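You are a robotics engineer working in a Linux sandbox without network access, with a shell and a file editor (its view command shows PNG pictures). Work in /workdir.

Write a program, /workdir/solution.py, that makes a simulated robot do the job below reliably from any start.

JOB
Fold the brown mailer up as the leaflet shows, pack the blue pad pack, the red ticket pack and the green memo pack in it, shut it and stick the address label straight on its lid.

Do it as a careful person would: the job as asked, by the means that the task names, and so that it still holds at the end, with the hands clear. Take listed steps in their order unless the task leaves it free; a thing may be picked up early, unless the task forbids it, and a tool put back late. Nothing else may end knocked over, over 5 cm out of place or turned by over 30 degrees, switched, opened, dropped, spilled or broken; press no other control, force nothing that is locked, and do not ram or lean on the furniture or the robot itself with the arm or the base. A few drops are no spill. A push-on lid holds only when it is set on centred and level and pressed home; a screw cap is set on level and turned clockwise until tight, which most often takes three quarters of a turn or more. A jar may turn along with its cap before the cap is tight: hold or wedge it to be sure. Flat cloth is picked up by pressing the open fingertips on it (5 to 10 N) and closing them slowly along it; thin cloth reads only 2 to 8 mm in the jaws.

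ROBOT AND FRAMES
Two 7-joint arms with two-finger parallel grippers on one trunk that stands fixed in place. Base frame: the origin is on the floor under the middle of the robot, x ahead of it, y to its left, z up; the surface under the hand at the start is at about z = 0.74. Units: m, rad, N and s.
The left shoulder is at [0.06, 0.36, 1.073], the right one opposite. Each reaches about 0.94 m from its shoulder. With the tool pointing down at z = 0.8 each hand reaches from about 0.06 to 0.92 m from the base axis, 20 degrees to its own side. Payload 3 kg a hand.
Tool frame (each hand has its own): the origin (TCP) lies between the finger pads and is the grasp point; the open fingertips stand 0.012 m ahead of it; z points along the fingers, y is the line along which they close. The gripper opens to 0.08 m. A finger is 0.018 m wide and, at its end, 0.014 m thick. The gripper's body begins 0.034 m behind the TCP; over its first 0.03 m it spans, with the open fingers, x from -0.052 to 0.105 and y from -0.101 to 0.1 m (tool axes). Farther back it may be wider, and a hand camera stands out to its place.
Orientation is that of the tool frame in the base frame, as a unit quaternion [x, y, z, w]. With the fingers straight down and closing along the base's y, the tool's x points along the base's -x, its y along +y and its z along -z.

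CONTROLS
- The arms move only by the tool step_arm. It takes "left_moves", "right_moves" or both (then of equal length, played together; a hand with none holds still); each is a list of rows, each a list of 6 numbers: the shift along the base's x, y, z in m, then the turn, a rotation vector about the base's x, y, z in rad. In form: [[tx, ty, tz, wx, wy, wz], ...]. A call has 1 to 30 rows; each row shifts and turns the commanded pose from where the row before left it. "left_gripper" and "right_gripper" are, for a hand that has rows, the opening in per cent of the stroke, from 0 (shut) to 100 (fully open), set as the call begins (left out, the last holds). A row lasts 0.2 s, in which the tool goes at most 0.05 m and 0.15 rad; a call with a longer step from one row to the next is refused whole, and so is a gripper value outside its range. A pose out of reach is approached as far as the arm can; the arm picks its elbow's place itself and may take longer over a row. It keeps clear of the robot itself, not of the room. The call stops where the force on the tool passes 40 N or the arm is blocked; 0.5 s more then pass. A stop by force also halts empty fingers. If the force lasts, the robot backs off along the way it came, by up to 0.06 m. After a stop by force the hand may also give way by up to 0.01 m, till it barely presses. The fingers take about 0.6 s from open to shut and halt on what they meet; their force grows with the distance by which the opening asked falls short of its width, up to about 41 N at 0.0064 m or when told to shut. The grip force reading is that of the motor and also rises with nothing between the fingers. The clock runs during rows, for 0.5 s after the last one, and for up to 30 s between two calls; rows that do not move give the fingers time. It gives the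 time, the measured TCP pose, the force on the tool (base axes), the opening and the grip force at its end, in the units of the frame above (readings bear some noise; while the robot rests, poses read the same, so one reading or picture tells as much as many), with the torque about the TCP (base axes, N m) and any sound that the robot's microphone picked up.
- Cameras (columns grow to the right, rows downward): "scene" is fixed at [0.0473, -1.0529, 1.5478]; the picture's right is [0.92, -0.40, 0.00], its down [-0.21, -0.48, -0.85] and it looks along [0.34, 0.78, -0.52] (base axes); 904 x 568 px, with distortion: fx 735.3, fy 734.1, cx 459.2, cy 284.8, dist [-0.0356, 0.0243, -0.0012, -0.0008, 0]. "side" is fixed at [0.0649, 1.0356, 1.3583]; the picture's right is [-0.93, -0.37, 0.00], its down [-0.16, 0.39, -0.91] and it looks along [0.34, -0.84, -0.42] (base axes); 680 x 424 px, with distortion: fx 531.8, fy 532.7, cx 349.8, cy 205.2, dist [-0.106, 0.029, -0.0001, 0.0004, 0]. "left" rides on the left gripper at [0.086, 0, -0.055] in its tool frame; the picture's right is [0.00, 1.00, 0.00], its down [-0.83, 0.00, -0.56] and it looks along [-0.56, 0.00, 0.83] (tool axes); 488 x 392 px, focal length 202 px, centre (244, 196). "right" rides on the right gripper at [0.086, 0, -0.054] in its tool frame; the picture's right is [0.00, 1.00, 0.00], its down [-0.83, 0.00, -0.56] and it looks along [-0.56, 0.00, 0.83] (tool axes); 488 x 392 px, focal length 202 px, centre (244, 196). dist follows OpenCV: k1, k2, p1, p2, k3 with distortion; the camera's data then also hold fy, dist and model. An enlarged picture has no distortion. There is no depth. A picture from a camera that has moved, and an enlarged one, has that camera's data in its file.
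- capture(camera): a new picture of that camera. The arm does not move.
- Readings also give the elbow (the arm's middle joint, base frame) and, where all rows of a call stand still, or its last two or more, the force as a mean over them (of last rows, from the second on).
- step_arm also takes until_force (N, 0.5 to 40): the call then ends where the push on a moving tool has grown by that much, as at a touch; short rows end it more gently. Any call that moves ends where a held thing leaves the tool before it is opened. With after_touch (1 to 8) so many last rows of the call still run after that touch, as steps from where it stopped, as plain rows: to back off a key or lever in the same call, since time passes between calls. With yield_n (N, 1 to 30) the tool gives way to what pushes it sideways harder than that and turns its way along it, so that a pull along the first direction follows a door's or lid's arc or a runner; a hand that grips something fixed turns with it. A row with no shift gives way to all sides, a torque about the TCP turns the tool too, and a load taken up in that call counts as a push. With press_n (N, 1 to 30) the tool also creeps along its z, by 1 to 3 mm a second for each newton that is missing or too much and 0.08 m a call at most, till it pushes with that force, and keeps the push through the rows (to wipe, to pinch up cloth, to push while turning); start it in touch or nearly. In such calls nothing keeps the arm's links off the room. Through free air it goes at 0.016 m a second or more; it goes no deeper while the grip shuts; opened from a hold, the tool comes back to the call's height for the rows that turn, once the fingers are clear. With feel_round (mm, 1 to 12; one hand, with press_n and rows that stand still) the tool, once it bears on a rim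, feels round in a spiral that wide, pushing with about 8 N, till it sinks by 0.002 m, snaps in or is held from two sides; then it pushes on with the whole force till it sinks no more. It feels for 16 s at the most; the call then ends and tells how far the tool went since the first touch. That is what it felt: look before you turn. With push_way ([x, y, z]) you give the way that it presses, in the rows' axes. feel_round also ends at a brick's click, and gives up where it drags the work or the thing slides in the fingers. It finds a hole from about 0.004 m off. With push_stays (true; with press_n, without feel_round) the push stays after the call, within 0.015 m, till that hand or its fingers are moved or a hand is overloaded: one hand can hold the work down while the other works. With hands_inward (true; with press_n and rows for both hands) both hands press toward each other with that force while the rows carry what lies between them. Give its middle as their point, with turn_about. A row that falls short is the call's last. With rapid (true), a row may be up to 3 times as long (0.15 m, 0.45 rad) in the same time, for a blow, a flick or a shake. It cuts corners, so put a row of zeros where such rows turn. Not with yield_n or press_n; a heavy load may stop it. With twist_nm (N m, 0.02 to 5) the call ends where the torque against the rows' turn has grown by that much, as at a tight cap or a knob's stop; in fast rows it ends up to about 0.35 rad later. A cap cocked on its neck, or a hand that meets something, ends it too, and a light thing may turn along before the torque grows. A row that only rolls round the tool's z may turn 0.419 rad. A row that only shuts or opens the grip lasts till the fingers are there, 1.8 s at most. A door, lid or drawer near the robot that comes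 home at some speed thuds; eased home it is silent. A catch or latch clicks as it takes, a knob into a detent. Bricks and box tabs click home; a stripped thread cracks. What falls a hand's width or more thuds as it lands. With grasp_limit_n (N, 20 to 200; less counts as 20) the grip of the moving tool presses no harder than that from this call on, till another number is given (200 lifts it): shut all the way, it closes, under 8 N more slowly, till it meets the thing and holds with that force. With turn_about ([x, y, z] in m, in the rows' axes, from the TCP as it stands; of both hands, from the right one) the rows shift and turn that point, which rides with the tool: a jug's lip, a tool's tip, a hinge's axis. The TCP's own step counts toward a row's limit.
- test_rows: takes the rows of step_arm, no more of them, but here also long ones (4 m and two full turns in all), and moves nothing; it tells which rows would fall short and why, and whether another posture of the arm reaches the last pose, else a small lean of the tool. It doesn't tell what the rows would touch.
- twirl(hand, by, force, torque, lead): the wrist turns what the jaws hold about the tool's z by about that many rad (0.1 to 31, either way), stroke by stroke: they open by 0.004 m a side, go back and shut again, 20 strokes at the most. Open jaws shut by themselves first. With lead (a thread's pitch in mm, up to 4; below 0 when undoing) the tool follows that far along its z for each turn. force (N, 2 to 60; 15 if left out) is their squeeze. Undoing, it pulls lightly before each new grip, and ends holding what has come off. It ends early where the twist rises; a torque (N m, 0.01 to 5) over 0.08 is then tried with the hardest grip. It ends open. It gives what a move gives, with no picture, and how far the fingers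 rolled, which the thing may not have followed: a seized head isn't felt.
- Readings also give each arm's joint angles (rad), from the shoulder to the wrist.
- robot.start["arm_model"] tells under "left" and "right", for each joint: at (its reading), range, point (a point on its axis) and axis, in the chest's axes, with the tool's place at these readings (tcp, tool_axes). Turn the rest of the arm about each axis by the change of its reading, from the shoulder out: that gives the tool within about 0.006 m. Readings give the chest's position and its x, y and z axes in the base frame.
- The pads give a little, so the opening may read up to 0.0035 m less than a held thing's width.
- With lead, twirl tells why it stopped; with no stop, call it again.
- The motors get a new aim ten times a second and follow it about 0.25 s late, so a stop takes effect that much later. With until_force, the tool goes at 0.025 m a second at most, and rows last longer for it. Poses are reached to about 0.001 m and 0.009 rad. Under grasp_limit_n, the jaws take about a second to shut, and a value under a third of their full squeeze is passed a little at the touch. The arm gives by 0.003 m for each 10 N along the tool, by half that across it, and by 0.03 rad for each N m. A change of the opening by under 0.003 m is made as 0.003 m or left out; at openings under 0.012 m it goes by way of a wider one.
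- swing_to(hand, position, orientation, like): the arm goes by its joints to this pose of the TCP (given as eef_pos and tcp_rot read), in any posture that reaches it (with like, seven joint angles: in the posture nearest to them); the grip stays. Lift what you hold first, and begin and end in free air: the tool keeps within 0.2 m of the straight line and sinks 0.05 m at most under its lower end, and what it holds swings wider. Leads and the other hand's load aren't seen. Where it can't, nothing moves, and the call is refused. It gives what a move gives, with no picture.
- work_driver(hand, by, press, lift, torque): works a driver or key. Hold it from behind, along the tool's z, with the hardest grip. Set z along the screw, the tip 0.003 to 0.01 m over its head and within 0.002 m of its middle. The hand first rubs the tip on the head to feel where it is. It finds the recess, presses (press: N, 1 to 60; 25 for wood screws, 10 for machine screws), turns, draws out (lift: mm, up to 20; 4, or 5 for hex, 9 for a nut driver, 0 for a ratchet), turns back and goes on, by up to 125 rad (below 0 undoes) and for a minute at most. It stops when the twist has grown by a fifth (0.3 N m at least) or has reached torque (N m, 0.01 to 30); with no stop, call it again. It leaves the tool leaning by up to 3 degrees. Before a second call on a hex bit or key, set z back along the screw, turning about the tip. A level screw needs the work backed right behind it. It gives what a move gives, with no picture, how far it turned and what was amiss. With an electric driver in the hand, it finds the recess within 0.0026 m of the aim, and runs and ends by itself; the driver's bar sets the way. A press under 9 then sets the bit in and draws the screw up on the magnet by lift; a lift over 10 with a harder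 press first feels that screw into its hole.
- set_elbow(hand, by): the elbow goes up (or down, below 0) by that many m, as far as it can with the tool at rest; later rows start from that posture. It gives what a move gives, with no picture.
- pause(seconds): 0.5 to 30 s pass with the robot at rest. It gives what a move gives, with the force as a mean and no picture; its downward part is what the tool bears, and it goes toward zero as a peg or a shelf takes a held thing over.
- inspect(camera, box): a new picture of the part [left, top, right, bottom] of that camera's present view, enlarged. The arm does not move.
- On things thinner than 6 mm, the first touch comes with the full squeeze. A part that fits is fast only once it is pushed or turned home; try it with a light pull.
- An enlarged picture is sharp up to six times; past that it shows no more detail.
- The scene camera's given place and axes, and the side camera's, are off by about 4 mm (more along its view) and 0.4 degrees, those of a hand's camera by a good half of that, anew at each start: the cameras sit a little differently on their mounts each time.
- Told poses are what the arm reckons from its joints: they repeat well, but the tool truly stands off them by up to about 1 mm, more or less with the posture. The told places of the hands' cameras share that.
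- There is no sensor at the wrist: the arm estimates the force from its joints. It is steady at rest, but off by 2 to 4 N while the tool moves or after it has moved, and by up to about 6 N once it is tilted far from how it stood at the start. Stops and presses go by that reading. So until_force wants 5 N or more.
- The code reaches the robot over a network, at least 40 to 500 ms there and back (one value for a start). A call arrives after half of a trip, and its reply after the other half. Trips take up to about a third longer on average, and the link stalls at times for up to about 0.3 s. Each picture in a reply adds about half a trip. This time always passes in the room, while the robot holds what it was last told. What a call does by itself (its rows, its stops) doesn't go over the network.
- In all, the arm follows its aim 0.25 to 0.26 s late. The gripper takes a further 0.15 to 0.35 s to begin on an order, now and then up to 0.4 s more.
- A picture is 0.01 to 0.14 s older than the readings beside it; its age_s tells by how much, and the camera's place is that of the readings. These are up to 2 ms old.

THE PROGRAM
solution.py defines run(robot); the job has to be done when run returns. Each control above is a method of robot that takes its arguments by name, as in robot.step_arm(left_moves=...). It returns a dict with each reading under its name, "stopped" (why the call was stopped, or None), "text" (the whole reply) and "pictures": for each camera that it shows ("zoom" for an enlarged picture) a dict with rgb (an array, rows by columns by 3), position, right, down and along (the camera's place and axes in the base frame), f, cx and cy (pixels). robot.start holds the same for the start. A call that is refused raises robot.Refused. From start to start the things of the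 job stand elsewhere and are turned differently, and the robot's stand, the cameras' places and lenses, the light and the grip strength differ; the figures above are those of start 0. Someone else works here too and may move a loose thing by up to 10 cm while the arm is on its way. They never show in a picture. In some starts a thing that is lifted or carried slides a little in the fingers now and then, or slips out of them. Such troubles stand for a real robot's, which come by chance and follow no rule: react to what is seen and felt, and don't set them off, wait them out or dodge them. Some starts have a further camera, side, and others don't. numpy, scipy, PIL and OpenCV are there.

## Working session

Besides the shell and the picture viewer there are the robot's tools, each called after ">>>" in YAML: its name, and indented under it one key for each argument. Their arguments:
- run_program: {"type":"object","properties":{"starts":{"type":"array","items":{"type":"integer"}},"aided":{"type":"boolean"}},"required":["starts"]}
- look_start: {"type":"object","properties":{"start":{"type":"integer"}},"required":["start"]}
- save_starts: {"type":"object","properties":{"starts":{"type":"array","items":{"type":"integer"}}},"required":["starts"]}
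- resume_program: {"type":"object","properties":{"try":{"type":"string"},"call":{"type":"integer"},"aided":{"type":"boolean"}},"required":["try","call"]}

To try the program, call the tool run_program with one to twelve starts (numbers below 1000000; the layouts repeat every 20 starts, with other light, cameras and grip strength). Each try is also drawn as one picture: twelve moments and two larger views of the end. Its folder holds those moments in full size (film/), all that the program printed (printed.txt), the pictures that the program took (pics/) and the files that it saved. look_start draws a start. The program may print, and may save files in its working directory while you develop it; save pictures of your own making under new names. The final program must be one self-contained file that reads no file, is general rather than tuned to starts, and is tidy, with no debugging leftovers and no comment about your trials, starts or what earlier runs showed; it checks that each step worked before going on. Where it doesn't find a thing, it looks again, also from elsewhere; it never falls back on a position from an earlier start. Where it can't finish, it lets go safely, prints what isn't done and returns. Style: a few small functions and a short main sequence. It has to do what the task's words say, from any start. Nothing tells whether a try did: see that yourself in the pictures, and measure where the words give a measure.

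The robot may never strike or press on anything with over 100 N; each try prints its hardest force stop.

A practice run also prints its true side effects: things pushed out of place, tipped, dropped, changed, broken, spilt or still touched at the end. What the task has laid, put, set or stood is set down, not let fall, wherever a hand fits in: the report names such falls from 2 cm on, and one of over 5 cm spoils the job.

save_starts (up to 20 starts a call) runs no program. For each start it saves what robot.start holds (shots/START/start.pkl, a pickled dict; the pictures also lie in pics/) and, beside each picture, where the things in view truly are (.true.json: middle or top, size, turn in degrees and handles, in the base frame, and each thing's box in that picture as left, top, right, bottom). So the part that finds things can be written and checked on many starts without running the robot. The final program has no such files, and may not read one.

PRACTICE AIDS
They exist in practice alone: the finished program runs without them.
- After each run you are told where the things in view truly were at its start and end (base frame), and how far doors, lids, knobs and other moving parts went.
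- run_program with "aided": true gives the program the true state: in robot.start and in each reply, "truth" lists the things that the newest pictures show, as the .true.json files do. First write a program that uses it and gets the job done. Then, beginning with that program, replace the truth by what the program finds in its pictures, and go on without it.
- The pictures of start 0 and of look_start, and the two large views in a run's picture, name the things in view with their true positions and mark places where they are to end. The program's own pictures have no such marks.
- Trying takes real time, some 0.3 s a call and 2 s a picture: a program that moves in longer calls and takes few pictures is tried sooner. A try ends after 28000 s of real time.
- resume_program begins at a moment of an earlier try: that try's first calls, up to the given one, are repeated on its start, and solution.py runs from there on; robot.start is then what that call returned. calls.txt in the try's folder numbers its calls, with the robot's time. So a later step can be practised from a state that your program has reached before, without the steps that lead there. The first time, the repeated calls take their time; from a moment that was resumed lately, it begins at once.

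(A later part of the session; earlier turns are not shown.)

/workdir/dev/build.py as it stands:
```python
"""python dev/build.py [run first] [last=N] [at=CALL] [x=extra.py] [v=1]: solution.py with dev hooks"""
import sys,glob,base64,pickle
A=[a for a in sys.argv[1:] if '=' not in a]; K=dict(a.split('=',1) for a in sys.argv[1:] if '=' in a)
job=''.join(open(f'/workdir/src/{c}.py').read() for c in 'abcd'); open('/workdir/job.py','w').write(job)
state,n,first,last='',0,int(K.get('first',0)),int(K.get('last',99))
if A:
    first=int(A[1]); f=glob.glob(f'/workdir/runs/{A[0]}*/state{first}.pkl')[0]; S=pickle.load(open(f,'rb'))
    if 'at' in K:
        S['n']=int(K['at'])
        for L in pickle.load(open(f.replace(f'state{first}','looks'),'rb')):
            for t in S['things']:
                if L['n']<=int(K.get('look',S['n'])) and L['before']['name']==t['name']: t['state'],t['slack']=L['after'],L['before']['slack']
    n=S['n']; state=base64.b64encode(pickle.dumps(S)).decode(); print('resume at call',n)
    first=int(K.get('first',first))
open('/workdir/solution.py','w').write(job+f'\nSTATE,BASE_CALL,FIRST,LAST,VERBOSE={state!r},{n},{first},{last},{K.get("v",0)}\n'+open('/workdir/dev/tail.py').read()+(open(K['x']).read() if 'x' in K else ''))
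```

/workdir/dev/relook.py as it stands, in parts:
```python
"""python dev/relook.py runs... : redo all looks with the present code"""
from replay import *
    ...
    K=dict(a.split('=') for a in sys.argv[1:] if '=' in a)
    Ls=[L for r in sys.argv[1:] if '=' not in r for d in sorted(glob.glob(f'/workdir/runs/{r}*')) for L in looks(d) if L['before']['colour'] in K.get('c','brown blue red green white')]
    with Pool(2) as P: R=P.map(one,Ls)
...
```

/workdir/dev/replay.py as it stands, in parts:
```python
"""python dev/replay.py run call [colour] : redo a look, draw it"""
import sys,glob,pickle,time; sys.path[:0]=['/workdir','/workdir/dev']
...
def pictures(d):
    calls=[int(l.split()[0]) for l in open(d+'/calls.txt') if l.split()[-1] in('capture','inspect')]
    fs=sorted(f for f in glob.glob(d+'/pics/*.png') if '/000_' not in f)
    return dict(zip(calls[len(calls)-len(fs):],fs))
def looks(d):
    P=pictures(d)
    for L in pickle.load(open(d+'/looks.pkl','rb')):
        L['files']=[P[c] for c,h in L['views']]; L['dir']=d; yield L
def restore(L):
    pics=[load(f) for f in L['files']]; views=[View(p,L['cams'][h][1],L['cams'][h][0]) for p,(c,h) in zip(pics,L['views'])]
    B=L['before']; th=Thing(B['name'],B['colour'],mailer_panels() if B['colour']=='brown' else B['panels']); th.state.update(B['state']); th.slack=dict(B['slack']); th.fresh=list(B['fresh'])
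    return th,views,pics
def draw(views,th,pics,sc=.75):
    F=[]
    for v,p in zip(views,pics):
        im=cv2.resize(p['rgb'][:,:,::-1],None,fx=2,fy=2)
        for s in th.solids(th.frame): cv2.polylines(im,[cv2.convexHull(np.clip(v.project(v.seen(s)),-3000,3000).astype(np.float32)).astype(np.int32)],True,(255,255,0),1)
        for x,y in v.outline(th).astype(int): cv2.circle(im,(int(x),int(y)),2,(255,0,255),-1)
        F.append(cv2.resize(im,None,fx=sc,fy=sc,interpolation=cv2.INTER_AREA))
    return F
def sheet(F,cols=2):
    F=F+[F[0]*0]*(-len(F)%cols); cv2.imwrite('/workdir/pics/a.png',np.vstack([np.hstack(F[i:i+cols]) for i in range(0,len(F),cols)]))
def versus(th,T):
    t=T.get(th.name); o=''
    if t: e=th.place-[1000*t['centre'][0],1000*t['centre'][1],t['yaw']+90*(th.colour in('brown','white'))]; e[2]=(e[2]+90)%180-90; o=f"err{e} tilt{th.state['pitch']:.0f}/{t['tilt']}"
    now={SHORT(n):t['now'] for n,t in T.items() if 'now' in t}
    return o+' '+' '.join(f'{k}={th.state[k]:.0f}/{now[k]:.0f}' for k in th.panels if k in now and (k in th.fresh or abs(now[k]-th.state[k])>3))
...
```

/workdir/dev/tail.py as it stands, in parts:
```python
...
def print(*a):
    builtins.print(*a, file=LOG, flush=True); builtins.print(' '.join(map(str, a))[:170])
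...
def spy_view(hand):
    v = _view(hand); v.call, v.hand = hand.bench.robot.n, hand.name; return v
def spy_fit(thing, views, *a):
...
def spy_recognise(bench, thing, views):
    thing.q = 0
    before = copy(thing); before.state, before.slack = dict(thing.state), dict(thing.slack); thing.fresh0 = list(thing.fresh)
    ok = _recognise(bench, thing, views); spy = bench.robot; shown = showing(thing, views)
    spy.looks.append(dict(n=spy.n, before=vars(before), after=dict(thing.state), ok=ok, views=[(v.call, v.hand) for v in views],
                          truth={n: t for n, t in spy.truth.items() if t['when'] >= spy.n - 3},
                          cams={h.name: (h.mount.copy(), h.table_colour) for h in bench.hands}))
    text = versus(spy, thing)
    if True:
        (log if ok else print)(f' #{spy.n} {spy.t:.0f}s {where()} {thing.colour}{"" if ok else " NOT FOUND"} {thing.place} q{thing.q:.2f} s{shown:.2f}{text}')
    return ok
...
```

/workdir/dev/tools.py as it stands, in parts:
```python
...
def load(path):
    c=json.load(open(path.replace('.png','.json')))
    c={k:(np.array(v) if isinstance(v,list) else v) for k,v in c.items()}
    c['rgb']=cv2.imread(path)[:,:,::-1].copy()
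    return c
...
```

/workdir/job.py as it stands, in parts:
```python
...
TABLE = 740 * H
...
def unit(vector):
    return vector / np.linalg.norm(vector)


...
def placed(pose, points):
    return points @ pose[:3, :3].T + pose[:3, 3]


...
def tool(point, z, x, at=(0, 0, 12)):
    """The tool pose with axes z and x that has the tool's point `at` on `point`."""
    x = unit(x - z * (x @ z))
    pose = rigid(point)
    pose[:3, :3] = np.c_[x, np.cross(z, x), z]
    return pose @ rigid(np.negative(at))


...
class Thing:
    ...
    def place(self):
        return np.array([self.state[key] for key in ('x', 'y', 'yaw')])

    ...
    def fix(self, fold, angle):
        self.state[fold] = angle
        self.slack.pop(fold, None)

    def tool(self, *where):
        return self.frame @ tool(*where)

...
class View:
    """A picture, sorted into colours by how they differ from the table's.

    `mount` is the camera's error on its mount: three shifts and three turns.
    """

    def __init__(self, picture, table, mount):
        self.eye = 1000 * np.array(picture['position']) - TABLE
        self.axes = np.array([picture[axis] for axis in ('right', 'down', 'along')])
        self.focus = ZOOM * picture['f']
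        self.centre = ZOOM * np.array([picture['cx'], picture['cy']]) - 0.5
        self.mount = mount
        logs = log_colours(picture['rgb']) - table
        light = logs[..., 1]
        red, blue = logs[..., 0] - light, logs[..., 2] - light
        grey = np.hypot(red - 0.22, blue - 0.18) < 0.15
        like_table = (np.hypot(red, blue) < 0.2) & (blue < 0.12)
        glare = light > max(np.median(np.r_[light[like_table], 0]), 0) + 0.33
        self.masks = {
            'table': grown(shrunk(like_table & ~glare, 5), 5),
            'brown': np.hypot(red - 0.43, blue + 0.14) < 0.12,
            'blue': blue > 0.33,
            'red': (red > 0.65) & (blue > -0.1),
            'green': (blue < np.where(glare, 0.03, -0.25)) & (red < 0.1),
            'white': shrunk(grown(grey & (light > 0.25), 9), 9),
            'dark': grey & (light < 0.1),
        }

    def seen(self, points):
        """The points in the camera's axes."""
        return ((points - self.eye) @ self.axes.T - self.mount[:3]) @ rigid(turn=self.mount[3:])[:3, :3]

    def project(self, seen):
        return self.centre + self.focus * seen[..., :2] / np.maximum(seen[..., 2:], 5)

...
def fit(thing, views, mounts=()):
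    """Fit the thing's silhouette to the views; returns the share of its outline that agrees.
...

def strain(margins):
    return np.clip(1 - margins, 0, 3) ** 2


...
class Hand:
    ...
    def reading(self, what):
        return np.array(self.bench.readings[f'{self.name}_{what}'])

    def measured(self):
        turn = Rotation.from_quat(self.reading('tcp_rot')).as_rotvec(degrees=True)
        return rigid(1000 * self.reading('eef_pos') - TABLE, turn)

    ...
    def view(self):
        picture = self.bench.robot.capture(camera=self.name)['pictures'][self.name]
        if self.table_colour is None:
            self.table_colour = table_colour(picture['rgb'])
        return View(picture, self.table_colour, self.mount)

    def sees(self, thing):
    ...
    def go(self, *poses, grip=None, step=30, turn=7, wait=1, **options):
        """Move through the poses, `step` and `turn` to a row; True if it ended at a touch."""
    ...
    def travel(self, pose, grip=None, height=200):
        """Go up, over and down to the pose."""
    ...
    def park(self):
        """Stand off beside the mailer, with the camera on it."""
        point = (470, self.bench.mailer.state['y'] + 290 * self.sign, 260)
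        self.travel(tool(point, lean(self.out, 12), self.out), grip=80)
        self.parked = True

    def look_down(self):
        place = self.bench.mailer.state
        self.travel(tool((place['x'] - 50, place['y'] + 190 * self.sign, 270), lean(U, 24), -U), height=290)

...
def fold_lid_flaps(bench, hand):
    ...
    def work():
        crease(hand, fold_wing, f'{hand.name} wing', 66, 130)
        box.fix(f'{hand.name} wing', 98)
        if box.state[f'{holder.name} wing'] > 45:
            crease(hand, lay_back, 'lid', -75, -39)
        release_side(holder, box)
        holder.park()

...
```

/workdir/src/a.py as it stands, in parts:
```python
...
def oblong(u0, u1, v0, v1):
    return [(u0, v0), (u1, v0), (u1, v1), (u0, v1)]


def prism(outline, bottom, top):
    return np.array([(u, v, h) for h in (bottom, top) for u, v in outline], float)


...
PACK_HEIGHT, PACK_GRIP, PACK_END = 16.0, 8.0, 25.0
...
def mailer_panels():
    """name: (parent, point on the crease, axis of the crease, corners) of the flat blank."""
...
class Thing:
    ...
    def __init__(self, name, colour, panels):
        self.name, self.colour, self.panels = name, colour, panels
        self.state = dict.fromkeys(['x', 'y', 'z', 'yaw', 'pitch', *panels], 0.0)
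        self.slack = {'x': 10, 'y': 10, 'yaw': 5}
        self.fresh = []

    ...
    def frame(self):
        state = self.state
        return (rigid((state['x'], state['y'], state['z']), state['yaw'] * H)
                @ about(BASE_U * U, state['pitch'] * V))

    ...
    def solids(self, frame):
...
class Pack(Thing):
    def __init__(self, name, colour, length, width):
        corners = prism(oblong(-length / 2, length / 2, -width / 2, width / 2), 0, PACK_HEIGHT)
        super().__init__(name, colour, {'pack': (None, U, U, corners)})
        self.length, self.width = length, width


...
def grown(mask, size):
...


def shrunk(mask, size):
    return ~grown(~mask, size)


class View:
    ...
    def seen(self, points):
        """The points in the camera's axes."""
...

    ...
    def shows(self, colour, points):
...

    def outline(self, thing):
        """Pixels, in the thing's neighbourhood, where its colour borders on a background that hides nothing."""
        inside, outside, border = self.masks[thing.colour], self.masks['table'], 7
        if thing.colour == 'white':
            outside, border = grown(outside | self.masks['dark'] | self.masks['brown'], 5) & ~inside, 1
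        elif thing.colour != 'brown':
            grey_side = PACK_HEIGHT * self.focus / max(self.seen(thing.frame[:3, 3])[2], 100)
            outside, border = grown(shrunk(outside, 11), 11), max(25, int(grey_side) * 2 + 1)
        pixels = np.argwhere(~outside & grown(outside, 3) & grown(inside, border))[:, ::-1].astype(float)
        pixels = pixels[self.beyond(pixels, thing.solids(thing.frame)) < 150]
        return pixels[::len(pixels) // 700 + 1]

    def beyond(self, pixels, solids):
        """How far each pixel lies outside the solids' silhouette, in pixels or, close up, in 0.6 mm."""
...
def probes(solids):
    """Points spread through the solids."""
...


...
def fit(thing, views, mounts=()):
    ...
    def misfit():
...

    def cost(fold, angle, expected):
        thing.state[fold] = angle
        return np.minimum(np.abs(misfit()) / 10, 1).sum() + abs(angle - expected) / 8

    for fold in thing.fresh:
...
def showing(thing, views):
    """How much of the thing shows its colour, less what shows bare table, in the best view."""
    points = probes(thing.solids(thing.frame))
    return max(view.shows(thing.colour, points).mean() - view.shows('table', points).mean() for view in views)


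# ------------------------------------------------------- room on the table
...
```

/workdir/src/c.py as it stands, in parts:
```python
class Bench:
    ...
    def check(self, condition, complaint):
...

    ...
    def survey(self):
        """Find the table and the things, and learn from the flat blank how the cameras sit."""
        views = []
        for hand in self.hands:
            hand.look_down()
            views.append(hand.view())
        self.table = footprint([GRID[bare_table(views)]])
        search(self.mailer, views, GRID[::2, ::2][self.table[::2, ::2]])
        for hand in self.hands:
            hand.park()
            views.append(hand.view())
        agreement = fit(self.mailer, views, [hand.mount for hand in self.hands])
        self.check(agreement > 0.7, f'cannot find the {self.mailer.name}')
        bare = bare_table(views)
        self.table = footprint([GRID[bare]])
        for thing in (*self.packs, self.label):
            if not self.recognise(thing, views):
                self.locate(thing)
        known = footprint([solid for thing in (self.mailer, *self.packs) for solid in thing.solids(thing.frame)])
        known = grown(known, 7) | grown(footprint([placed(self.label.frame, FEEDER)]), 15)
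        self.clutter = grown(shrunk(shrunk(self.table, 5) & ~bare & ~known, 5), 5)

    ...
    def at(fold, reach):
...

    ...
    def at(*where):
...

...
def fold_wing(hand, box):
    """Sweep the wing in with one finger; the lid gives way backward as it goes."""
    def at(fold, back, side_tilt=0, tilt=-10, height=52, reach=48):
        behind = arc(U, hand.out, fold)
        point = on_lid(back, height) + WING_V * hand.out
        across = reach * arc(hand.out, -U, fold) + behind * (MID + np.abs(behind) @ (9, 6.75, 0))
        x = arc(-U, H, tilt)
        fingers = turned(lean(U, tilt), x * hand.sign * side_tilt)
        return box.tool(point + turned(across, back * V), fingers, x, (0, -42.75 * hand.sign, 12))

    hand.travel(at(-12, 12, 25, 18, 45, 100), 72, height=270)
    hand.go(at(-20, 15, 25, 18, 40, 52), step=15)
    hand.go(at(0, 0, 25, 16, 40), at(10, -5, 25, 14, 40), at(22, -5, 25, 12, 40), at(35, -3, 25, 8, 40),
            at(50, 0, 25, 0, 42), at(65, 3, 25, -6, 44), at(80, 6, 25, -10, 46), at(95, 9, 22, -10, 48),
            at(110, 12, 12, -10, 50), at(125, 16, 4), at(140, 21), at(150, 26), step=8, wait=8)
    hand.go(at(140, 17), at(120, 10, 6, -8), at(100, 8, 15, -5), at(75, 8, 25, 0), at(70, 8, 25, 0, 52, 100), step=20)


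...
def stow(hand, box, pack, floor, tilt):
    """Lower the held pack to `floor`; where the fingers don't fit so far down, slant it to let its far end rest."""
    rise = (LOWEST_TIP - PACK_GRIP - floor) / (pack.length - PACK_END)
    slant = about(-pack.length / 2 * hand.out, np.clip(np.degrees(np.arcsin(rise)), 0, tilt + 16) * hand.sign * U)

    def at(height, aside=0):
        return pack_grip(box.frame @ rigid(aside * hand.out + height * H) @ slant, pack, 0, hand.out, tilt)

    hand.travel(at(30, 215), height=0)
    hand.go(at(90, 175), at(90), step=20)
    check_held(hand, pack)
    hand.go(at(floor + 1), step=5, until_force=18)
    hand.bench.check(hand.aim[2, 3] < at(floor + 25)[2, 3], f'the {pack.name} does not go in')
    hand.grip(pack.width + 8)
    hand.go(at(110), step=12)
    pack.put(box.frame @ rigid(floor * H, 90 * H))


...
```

View /workdir/runs/085_start20/film.png

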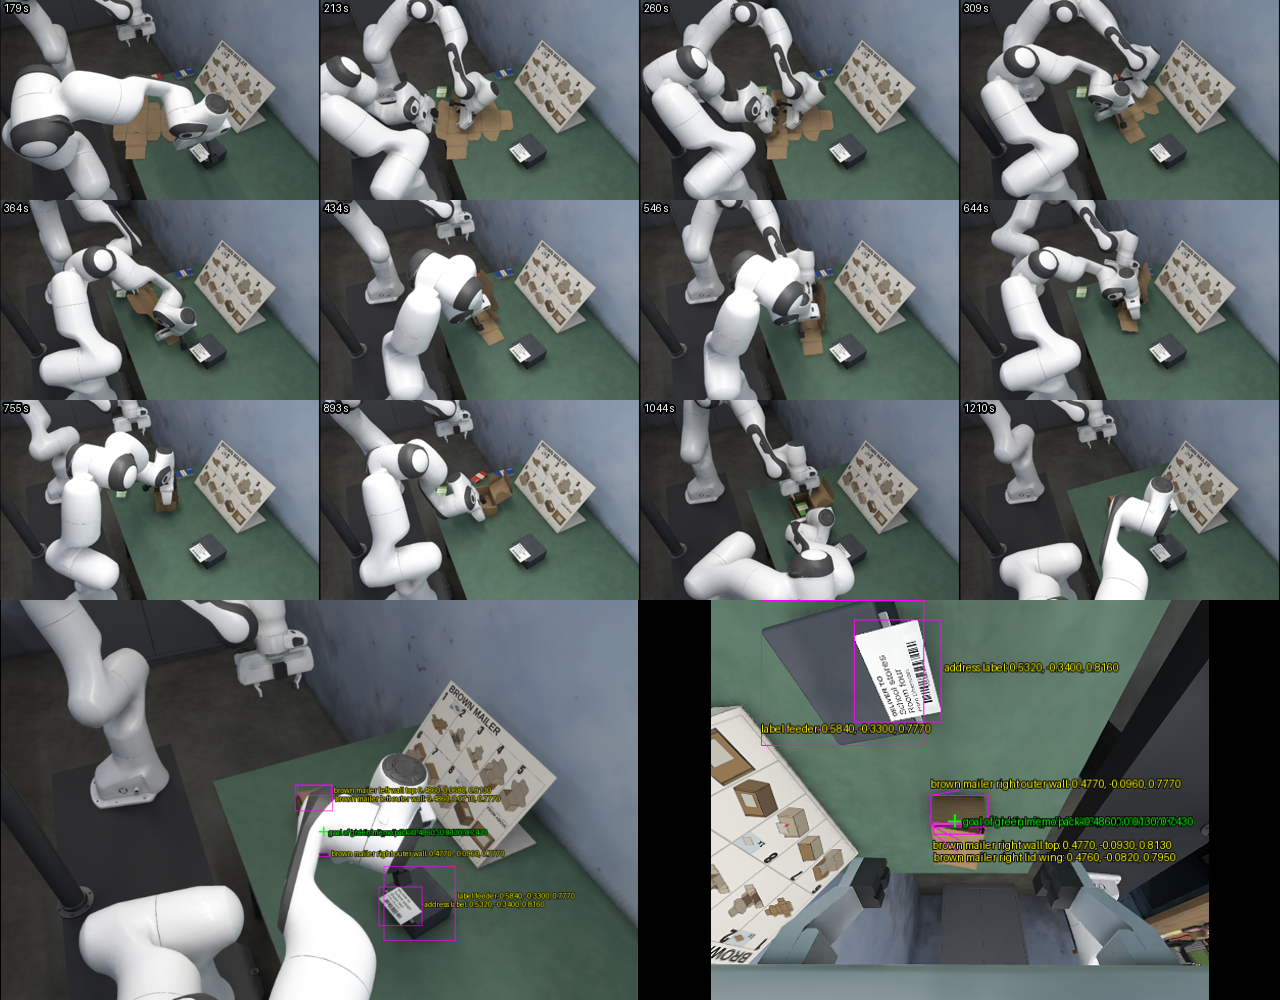

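```bash
cd /workdir; export OMP_NUM_THREADS=1 OPENBLAS_NUM_THREADS=1; python - <<'E'
import sys; sys.path.insert(0,'dev')
from replay import *
F=[]
Ls=list(looks(glob.glob('runs/085*')[0]))
for n,c,i in((398,'blue',[1]),(413,'red',[1]),(458,'brown',[0,1])):
    L=[L for L in Ls if L['n']==n and L['before']['colour']==c][0]; th,v,p=restore(L); q=fit(th,v); print(n,q,versus(th,L['truth'])); d=draw(v,th,p,.62); F+=[d[k] for k in i]
sheet(F)
E
```

```text
398 0.6680761099365751 err[ 3.8  1.4 -0.6] tilt0/0 
413 0.8807947019867549 err[1.3 0.4 0.5] tilt0/0 
458 0.7948979591836735 err[-0.5 -0.8 -0.5] tilt-1/0 lid=-65/30 left wing=98/102
```

View /workdir/pics/a.png

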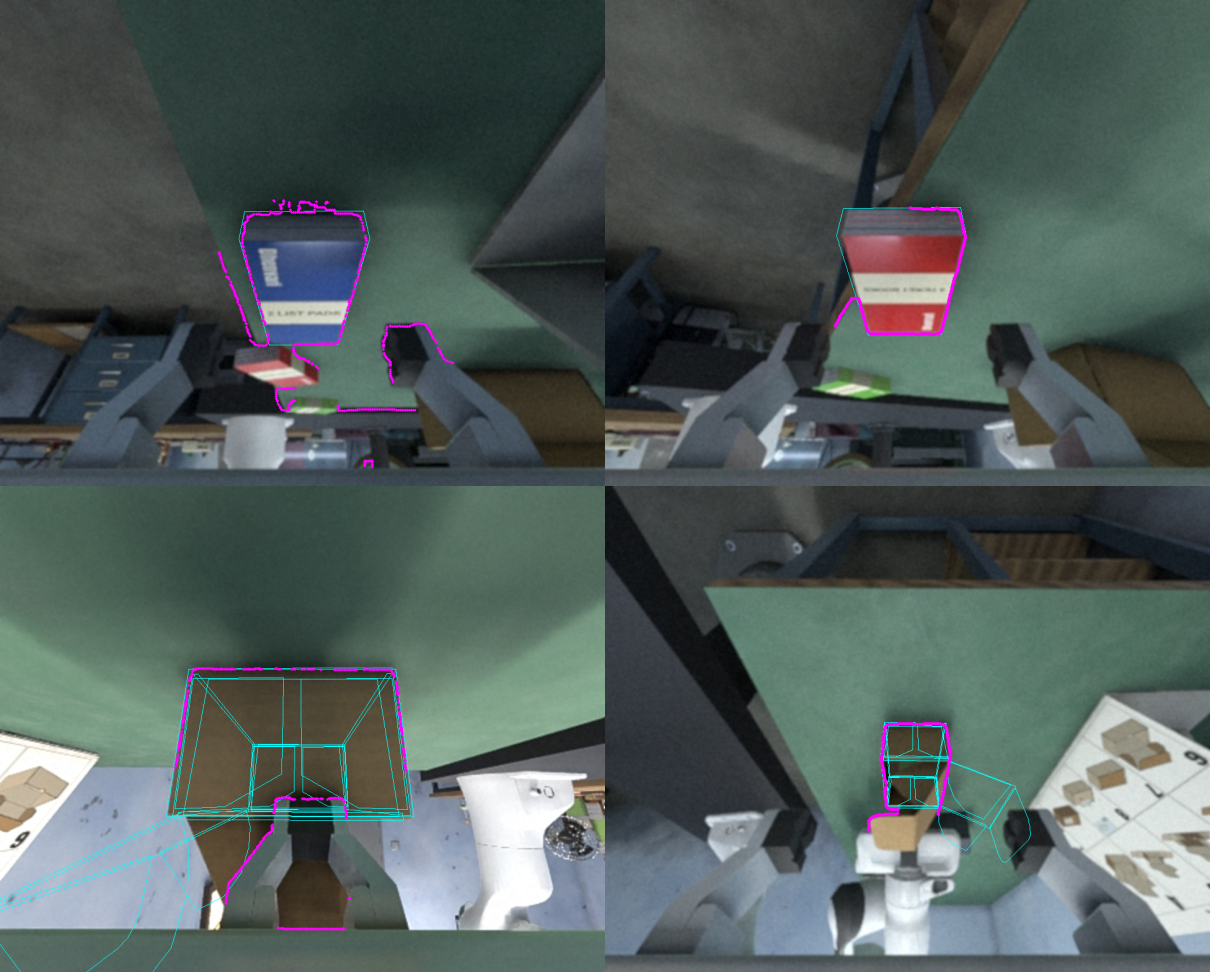

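```bash
cd /workdir; export OMP_NUM_THREADS=1 OPENBLAS_NUM_THREADS=1; cp src/a.py /tmp/a_before.py
python - <<'E'
import sys; sys.path.insert(0,'dev'); from sub import sub
sub('a','''        inside, outside, border = self.masks[thing.colour], self.masks['table'], 7
        if thing.colour == 'white':
            outside, border = grown(outside | self.masks['dark'] | self.masks['brown'], 5) & ~inside, 1
        elif thing.colour != 'brown':
            grey_side = PACK_HEIGHT * self.focus / max(self.seen(thing.frame[:3, 3])[2], 100)
            outside, border = grown(shrunk(outside, 11), 11), max(25, int(grey_side) * 2 + 1)
''','''        inside, outside, border = self.masks[thing.colour], self.masks['table'], 1
        if thing.colour == 'brown':
            border = 7
        elif thing.colour == 'white':
            outside = grown(outside | self.masks['dark'] | self.masks['brown'], 5) & ~inside
        else:
            outside = ~self.patch(thing)
''')
sub('a','''    def outline(self, thing):''','''    def patch(self, pack):
        """The convex patch of the pack's colour, across its print, where the pack is expected."""
        mask = grown(shrunk(self.masks[pack.colour], 3), 3)
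        parts = cv2.connectedComponents(mask.astype(np.uint8))[1]
        pixels = np.argwhere(mask)[:, ::-1]
        numbers = parts[mask]
        pixels = pixels[np.isin(numbers, numbers[self.beyond(pixels, pack.solids(pack.frame)) < 2])]
        patch = np.zeros(mask.shape, np.uint8)
        if len(pixels):
            cv2.fillConvexPoly(patch, cv2.convexHull(pixels.astype(np.int32)), 1)
        return patch > 0

    def outline(self, thing):''')
sub('a','''        corners = prism(oblong(-length / 2, length / 2, -width / 2, width / 2), 0, PACK_HEIGHT)
        super().__init__(name, colour, {'pack': (None, U, U, corners)})''','''        top = prism(oblong(-length / 2, length / 2, -width / 2, width / 2), PACK_HEIGHT - 0.2, PACK_HEIGHT)
        super().__init__(name, colour, {'top': (None, U, U, top)})''')
sub('a','''        return np.minimum(np.abs(misfit()) / 10, 1).sum() + abs(angle - expected) / 8
''','''        points = probes(thing.solids(thing.frame))
        over_table = sum(view.shows('table', points).sum() for view in views)
        return np.minimum(np.abs(misfit()) / 10, 1).sum() + 6 * over_table + abs(angle - expected) / 8
''')
s=open('dev/replay.py').read()
s=s.replace("mailer_panels() if B['colour']=='brown' else B['panels']); th.state","mailer_panels() if B['colour']=='brown' else Pack('','',B['length'],B['width']).panels if 'length' in B else B['panels']); th.state")
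open('dev/replay.py','w').write(s)
s=open('dev/relook.py').read()
s=s.replace("""if L['before']['colour'] in K.get('c','brown blue red green white')]""","""if L['before']['colour'] in K.get('c','brown blue red green white') and (L['before']['state']['x'] or 0) and ('fresh' not in K or L['before']['fresh']) and (L['before']['colour']=='brown' or L['ok'])]""")
open('dev/relook.py','w').write(s)
E
python dev/build.py >/dev/null; python dev/relook.py 079 080 082 085 c=blue,red,green e=3.5 q=.7 s=.3 | cut -c1-80;  python dev/relook.py 079 080 082 085 c=brown fresh=1 e=5 q=.6 s=.3 f=6| cut -c1-130
```

```text
s/079_start1 #10 green q0.86 s0.42 err[ 2.9 -3.5 -0.4] tilt0/0 
s/079_start1 #55 blue q0.83 s0.67 err[-2.2 -3.5 -0.7] tilt0/0 
s/079_start1 #55 green q0.88 s0.42 err[ 3.  -3.8 -0.4] tilt0/0 
/079_start20 #10 green q0.99 s0.75 err[ 4.7 -1.9  0.2] tilt0/0 
/079_start20 #28 red q0.00 s-1.00 err[ 62.3 -22.4   1. ] tilt0/0 
/079_start29 #10 blue q1.00 s0.75 err[-4.9 -0.2  0. ] tilt0/0 
/079_start29 #10 red q0.86 s0.75 err[-6.1  1.1  0.1] tilt0/0 
/079_start29 #26 red q0.74 s0.75 err[-8.3  2.3  0.5] tilt0/0 
/079_start29 #42 blue q0.99 s0.75 err[-3.9 -0.7  0. ] tilt0/0 
/079_start29 #42 red q0.70 s0.75 err[-6.2  1.   0.5] tilt0/0 
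/079_start29 #125 blue q1.00 s0.75 err[-4.6 -0.4  0.1] tilt0/0 
/079_start29 #125 red q0.70 s0.75 err[-6.8  0.9  0.4] tilt0/0 
/079_start29 #177 blue q1.00 s0.75 err[-4.3 -0.2  0. ] tilt0/0 
/079_start29 #177 red q0.73 s0.75 err[-6.6  1.1  0.3] tilt0/0 
/079_start29 #243 blue q1.00 s0.33 err[-5.2 -0.6  0. ] tilt0/0 
/079_start29 #243 red q0.67 s0.75 err[-7.1  0.   0.4] tilt0/0 
/079_start29 #314 blue q1.00 s0.75 err[-5.6 -0.5 -0. ] tilt0/0 
/079_start29 #314 red q0.70 s0.75 err[-8.2  1.4  0.8] tilt0/0 
/079_start29 #338 red q0.70 s0.75 err[-7.  -0.3  0.5] tilt0/0 
/079_start29 #372 blue q1.00 s0.75 err[-5.  -0.6  0.1] tilt0/0 
/079_start29 #372 red q0.73 s0.75 err[-6.7  0.4  0.2] tilt0/0 
/079_start29 #395 blue q1.00 s0.25 err[-5.6 -0.5 -0.1] tilt0/0 
/079_start29 #399 blue q0.61 s0.33 err[47.4 12.3 89.6] tilt0/0 
/079_start29 #414 red q0.67 s0.75 err[-7.6 -0.4  0.4] tilt0/0 
/079_start29 #421 red q1.00 s0.75 err[-1.2 -3.5  0.7] tilt0/0 
/079_start29 #436 green q1.00 s0.67 err[-3.4 -3.6  0.5] tilt0/0 
/079_start29 #445 green q1.00 s0.67 err[-3.7 -3.5  0.4] tilt0/0 
/079_start29 #463 green q1.00 s0.67 err[-3.8 -3.8  0.8] tilt0/0 
/079_start29 #499 green q1.00 s0.67 err[-3.2 -4.   0.6] tilt0/0 
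/079_start37 #10 red q0.88 s0.75 err[-5.8  3.2  0.4] tilt0/0 
/079_start37 #27 blue q0.94 s0.83 err[-3.8  0.3 -0.3] tilt0/0 
/079_start37 #41 red q0.97 s0.58 err[-4.   1.3  0.1] tilt0/0 
/079_start37 #99 red q0.97 s0.75 err[-4.   2.   0.3] tilt0/0 
/079_start37 #151 blue q0.94 s0.50 err[-2.3  4.1 -1.3] tilt0/0 
/079_start37 #151 red q0.98 s0.75 err[-3.5  2.4  0.2] tilt0/0 
/079_start37 #216 red q0.97 s0.75 err[-4.3  2.1  0.2] tilt0/0 
/079_start37 #279 blue q0.83 s0.67 err[-2.7  7.2 -0.5] tilt0/0 
/079_start37 #279 red q1.00 s0.75 err[-3.6  2.8  0.1] tilt0/0 
/079_start37 #303 red q0.97 s0.75 err[-4.4  2.   0.2] tilt0/0 
/079_start37 #326 red q0.97 s0.75 err[-4.1  1.8  0.2] tilt0/0 
/079_start37 #350 red q0.97 s0.75 err[-4.1  2.2  0.3] tilt0/0 
/079_start37 #373 red q0.97 s0.75 err[-4.2  2.   0.2] tilt0/0 
/082_start20 #178 blue q0.94 s0.75 err[-3.5  2.5 -0.6] tilt0/0 
/085_start20 #311 blue q0.75 s0.83 err[-2.4  5.4  0.6] tilt0/0 
/085_start20 #369 blue q0.76 s0.83 err[-2.9  4.6 -0.5] tilt0/0 
/085_start20 #395 blue q1.00 s0.75 err[ 4.4  1.2 -0.8] tilt0/0 
/085_start20 #398 blue q1.00 s0.75 err[ 4.6  1.4 -1. ] tilt0/0 
blue 47 q/s 10% [0.83, 0.5] err 90% [5.3 0. ]
green 52 q/s 10% [0.9, 0.43] err 90% [3.6 0. ]
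red 48 q/s 10% [0.7, 0.75] err 90% [7. 0.]
/079_start20 #136 brown q0.91 s0.96 err[-0.7 -0.1 -0.5] tilt0/12 front=48/29 back=0/12
/079_start20 #174 brown q0.54 s0.77 err[-0.5  0.1 -0.1] tilt-3/0 front=37/30 back=0/13
/079_start29 #154 brown q0.70 s0.62 err[ 2.5 -1.7 -0.1] tilt1/3 front=89/82 back=39/32
/079_start29 #266 brown q1.00 s0.57 err[-2.3 -1.9  0.7] tilt-0/0 back=88/90 right back ear=114/96
/079_start29 #544 brown q0.87 s0.95 err[-1.7 -0.3  0.5] tilt-1/0 lid=101/82 tuck=90/96 right wing=102/94
/079_start37 #127 brown q0.71 s0.66 err[ 3.   3.  -0.6] tilt1/3 back=40/32
/079_start37 #239 brown q0.98 s0.55 err[-0.4  0.2  0.1] tilt-0/0 back=97/89 right back ear=90/98
/079_start37 #298 brown q0.90 s0.70 err[-1.   0.2  0.4] tilt-1/0 right wing=111/93
/079_start37 #345 brown q0.94 s0.80 err[-1.   1.1  0.9] tilt0/0 left wing=121/96 right wing=94/99
/079_start37 #368 brown q0.92 s0.80 err[-1.4  1.3 -0. ] tilt0/0 left wing=120/100 right wing=94/99
/079_start37 #390 brown q0.92 s0.77 err[-1.1  1.5 -0.1] tilt0/0 left wing=120/102 right wing=94/99
/080_start20 #126 brown q0.65 s0.79 err[-1.2 -5.2  0. ] tilt-1/0 front=90/83
/082_start20 #326 brown q1.00 s0.79 err[ 0.5 -1.4 -0. ] tilt-0/0 right back ear=102/90 right outer=89/90 right top=62/90 right inn
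/082_start20 #382 brown q0.99 s0.77 err[-0.2 -1.6 -0.3] tilt-0/0 right back ear=102/90 right outer=87/90 right top=65/92 right inn
/085_start20 #458 brown q0.80 s0.89 err[-0.6 -0.8 -0.5] tilt-1/0 lid=107/30 tuck=62/59 left wing=98/102
/085_start20 #478 brown q0.83 s0.86 err[-0.8 -0.7  0.2] tilt-1/0 lid=107/35 tuck=62/59 left wing=98/102
/085_start20 #487 brown q0.85 s0.98 err[-0.7 -0.6  0. ] tilt-0/0 lid=101/80 tuck=90/98
/085_start20 #507 brown q0.84 s0.96 err[-1.  -0.9  0. ] tilt-1/0 lid=108/80 tuck=90/98
brown 52 q/s 10% [0.71, 0.63] err 90% [ 2.5 25.1]
```

```bash
cd /workdir; export OMP_NUM_THREADS=1 OPENBLAS_NUM_THREADS=1; cat > dev/calib.py <<'E'
from replay import *
for run,later in (('079_start20',['085_start20']),('079_start29',[]),('079_start37',[])):
    d=glob.glob('/workdir/runs/'+run)[0]; P=pictures(d); Ls=list(looks(d)); cams=Ls[0]['cams']; cs=sorted(P)[:4]
    drag=[L for L in Ls if L['before']['colour']=='brown'][1]; print(run,cs,drag['n'],versus(restore(drag)[0],drag['truth']))
    tests=[L for r in [run]+later for L in looks(glob.glob('/workdir/runs/'+r)[0]) if L['ok'] and 'length' in L['before'] and L['before']['name'] in L['truth'] and len(L['views'])==2 and load(L['files'][1])['position'][2]<.9]
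    for extra in (0,1):
        mounts={'right':np.zeros(6),'left':np.zeros(6)}
        views=[View(load(P[c]),cams[h][1],mounts[h]) for c,h in zip(cs,('right','left','right','left'))]
        if extra: views.append(View(load(drag['files'][1]),cams['left'][1],mounts['left']))
        th=restore(drag)[0]; th.slack={'x':10,'y':10,'yaw':5,'pitch':.5}; q=fit(th,views,list(mounts.values())); o=[]
        for L in tests[:8]:
            L=dict(L,cams={h:(mounts[h],cams[h][1]) for h in mounts}); t,v,_=restore(L); fit(t,v); T=L['truth'][t.name]
            e=t.place[:2]-1000*np.array(T['centre'][:2]); ax=v[1].axes; fwd=unit(np.r_[ax[2][:2],0]); o.append(f"{t.colour[0]}{e@fwd[:2]:.1f},{e@ax[0][:2]:.1f}")
        print(' ',extra,f'q{q:.2f}',mounts['left'].round(2).tolist(),versus(th,drag['truth']),*o)
E
cd dev; python calib.py; cat ../runs/085_start20/pics/$(ls ../runs/085_start20/pics | grep json | tail -1)
```

```text
079_start20 [2, 4, 6, 8] 66 err[-0.1 -0.9 -0. ] tilt-0/0 
  0 q0.98 [-0.91, -3.77, 4.47, 0.1, -0.11, 0.22] err[-0.  -0.9  0. ] tilt-0/0  b-1.8,0.4 r15.9,64.3 r-3.5,0.7 g-1.3,-2.4 g-0.6,-2.7 g-0.5,-2.5 b-4.4,-1.2 b-4.6,-1.4
  1 q0.96 [-1.49, -3.15, 0.94, 0.15, 0.13, 0.22] err[ 0.3 -1.2  0. ] tilt-0/0  b-1.0,0.1 r15.9,64.3 r-1.0,0.4 g0.5,-2.7 g-0.2,-3.0 g0.1,-2.9 b-2.9,-1.3 b-3.1,-1.4
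079_start29 [2, 4, 6, 8] 46 err[-1.6 -0.8  0.5] tilt0/0 
  0 q0.97 [-4.1, 0.77, 5.48, 0.12, 0.05, -0.21] err[-2.  -0.7  0.4] tilt0/0  r1.4,0.8 g-0.2,-2.7 b-35.9,33.2 b-0.4,0.4 r-3.1,1.1 r-3.6,1.1 g0.6,0.9 g0.6,1.0
  1 q0.96 [-3.65, 1.7, 3.68, 0.18, 0.03, 0.04] err[-1.5 -1.3  0.2] tilt0/0  r3.0,1.3 g1.3,-2.0 b-32.9,33.5 b0.6,1.5 r-1.3,1.4 r-1.8,1.5 g2.3,1.3 g2.3,1.5
079_start37 [2, 4, 6, 8] 64 err[-0.5  0.7  0.6] tilt0/0 
  0 q0.98 [-1.84, -1.72, -0.99, -0.09, 0.03, -0.29] err[-0.7  0.9  0.6] tilt0/0  b-2.8,-1.3 r-2.5,1.1 g-1.3,-0.7
  1 q0.95 [-2.73, 0.22, -2.16, 0.12, 0.17, -0.25] err[-0.5  0.8  0.6] tilt0/0  b-0.6,-1.7 r0.4,0.5 g1.5,-1.2
{"position": [0.4707, 0.373, 1.0469], "right": [1.0, -0.0024, 0.0013], "down": [-0.0026, -0.6883, 0.7255], "along": [-0.001, -0.7255, -0.6883], "f": 202.4, "cx": 244.0, "cy": 196.0, "age_s": 0.028}
```

```bash
cd /workdir; export OMP_NUM_THREADS=1 OPENBLAS_NUM_THREADS=1
python - <<'E'
import sys; sys.path.insert(0,'dev'); from sub import sub
sub('a','''    `mount` is the camera's error on its mount: three shifts and three turns.
    """

    def __init__(self, picture, table, mount):''','''    `mount` is the camera's error on its mount: three shifts and three turns.
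    What the solids `hiding` cover counts as no colour.
    """

    def __init__(self, picture, table, mount, hiding=()):''')
sub('a','''            'dark': grey & (light < 0.1),
        }
''','''            'dark': grey & (light < 0.1),
        }
        hidden = np.zeros(light.shape, np.uint8)
        for solid in hiding:
            cv2.fillConvexPoly(hidden, cv2.convexHull(self.project(self.seen(solid)).astype(np.int32)), 1)
        self.masks = {colour: mask & ~grown(hidden, 9) for colour, mask in self.masks.items()}
''')
sub('b','''        return View(picture, self.table_colour, self.mount)
''','''        own = gripper_solids(1000 * self.reading('gripper_width'))
        return View(picture, self.table_colour, self.mount, [placed(self.measured(), solid) for solid in own])
''')
sub('b','''def strain(margins):''','''def gripper_solids(opening):
    """The fingers and the palm, in the tool's axes."""
    finger = np.r_[prism(oblong(-10, 10, 0, 14), -34, 13), prism(oblong(-12, 12, 0, 27), -34, -22)] + opening / 2 * V
    return finger, finger * (1, -1, 1), prism(oblong(-21, 21, -101, 101), -45, -34)


def strain(margins):''')
sub('c','''        views = []
        for hand in self.hands:
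            hand.look_down()
''','''        views = []
        for hand in self.hands:
            hand.mount[:] = 0
            hand.look_down()
''')
sub('c','''        for hand in self.hands:
            hand.park()
            views.append(hand.view())
        agreement = fit(self.mailer, views, [hand.mount for hand in self.hands])
''','''        self.check(fit(self.mailer, views) > 0.3, f'cannot find the {self.mailer.name}')
        close_ups = []
        for hand in self.hands:
            hand.travel(self.mailer.tool(160 * hand.out + 50 * H, -H, hand.out), grip=80)
            close_ups.append(hand.view())
            hand.park()
            views.append(hand.view())
        agreement = fit(self.mailer, views + close_ups, [hand.mount for hand in self.hands])
''')
sub('c','''at(110, 12, 12, -10, 50), at(125, 16, 4), at(140, 21), at(150, 26), step=8, wait=8)
    hand.go(at(140, 17), ''','''at(110, 12, 12, -10, 50), at(125, 16, 4), at(135, 19), at(143, 22.5), step=8, wait=8)
    hand.go(at(133, 15), ''')
sub('d',"box.fix(f'{hand.name} wing', 98)","box.fix(f'{hand.name} wing', 92)")
sub('d',"f'{hand.name} wing', 66, 130)","f'{hand.name} wing', 60, 124)")
sub('c',"hand.go(at(90, 175), at(90), step=20)","hand.go(at(90 + floor / 1.5, 175), at(90 + floor / 1.5), step=20)")
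s=open('dev/replay.py').read()
s=s.replace("""views=[View(p,L['cams'][h][1],L['cams'][h][0]) for p,(c,h) in zip(pics,L['views'])]""","""views=[View(p,L['cams'][h][1],L['cams'][h][0],own(p,h,L,i)) for i,(p,(c,h)) in enumerate(zip(pics,L['views']))]""")
s=s.replace("def restore(L):","""def own(p,h,L,i):
    r,d,a=[np.array(p[k]) for k in('right','down','along')]; T=np.eye(4); T[:3,:3]=np.c_[-.829*d-.559*a,r,-.559*d+.829*a]; T[:3,3]=1000*np.array(p['position'])-TABLE-T[:3,:3]@[86,0,-54.5]
    w=L['widths'][i] if 'widths' in L else 80 if T[2,3]>200 else 3 if L['before']['state'].get('back',0)>60 else 65
    return [placed(T,s) for s in gripper_solids(w)]
def restore(L):""")
open('dev/replay.py','w').write(s)
s=open('dev/tail.py').read()
s=s.replace("v.call, v.hand = hand.bench.robot.n, hand.name; return v","v.call, v.hand, v.width = hand.bench.robot.n, hand.name, 1000 * hand.reading('gripper_width'); return v")
s=s.replace("views=[(v.call, v.hand) for v in views],","views=[(v.call, v.hand) for v in views], widths=[v.width for v in views],")
open('dev/tail.py','w').write(s)
E
python dev/build.py >/dev/null; python dev/relook.py 079 080 082 085 c=brown fresh=1 e=5 q=.6 s=.3 f=6| cut -c1-130; python dev/replay.py 085 458
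```

```text
/079_start20 #136 brown q0.91 s0.96 err[-0.7 -0.1 -0.5] tilt0/12 front=48/29 back=0/12
/079_start20 #174 brown q0.54 s0.77 err[-0.5  0.1 -0.1] tilt-3/0 front=37/30 back=0/13
/079_start29 #154 brown q0.83 s0.55 err[ 2.8 -1.7 -0.1] tilt2/3 front=90/82 back=39/32
/079_start37 #127 brown q0.76 s0.59 err[ 3.   3.  -0.6] tilt1/3 back=39/32
/079_start37 #239 brown q0.99 s0.45 err[-0.4  0.1  0.1] tilt-0/0 back=96/89 right back ear=90/98
/079_start37 #298 brown q1.00 s0.70 err[-1.   0.1  0.4] tilt-1/0 right wing=100/93
/079_start37 #345 brown q0.97 s0.80 err[-1.   1.1  0.9] tilt0/0 left wing=121/96 right wing=94/99
/079_start37 #368 brown q0.95 s0.80 err[-1.4  1.3 -0. ] tilt0/0 left wing=120/100 right wing=95/99
/079_start37 #390 brown q0.95 s0.77 err[-1.1  1.5 -0.1] tilt0/0 left wing=120/102 right wing=94/99
/080_start20 #126 brown q0.65 s0.79 err[-1.2 -5.2  0. ] tilt-1/0 front=90/83
/082_start20 #271 brown q1.00 s0.64 err[ 0.2 -1.6 -0.4] tilt-0/0 back=87/88 right back ear=90/99
/082_start20 #326 brown q1.00 s0.79 err[ 0.5 -1.4 -0. ] tilt-0/0 right back ear=102/90 right outer=89/90 right top=62/90 right inn
/082_start20 #382 brown q0.99 s0.75 err[-0.2 -1.6 -0.3] tilt-0/0 right back ear=102/90 right outer=87/90 right top=64/92 right inn
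/085_start20 #271 brown q1.00 s0.59 err[-0.6 -2.  -0.4] tilt-0/0 back=88/90 right back ear=90/98
brown 52 q/s 10% [0.76, 0.56] err 90% [ 2.5 17.4]
458 [485.5 -15.7  -0.5] q0.99 s0.91 err[-0.5 -0.7 -0.5] tilt-1/0 lid=34/30 tuck=56/59 left wing=98/102
```

View /workdir/pics/a.png

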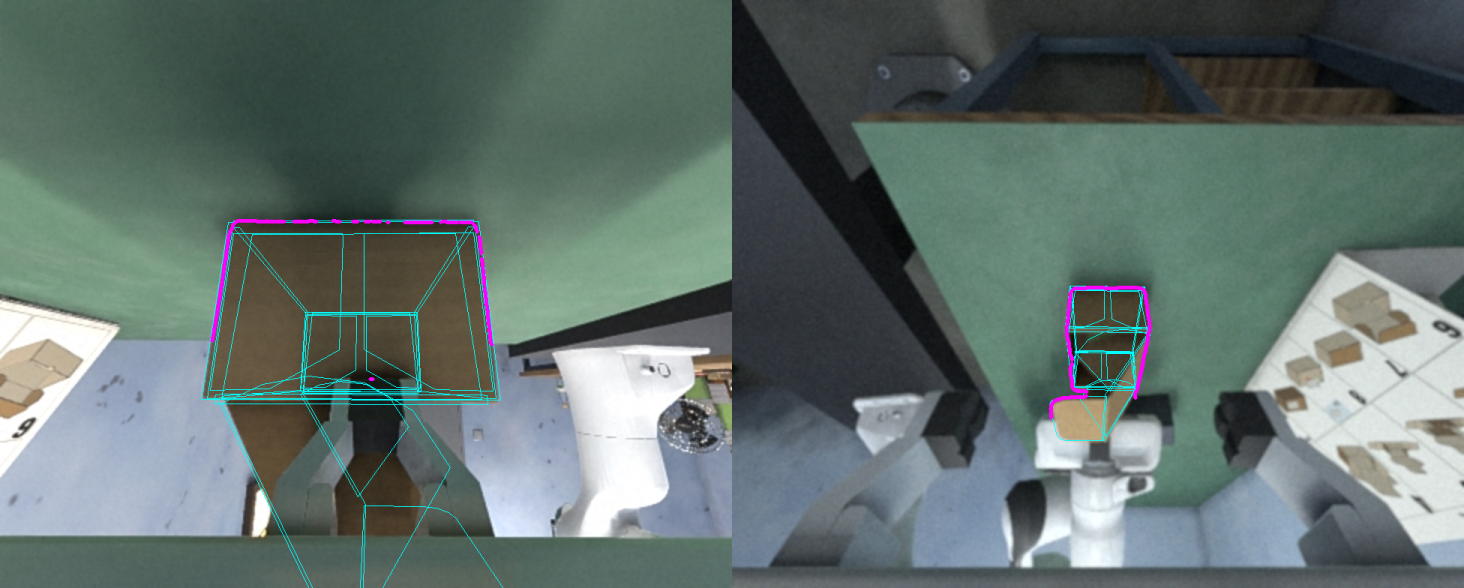

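```bash
cd /workdir
python dev/build.py
```

```text
(no output)
```

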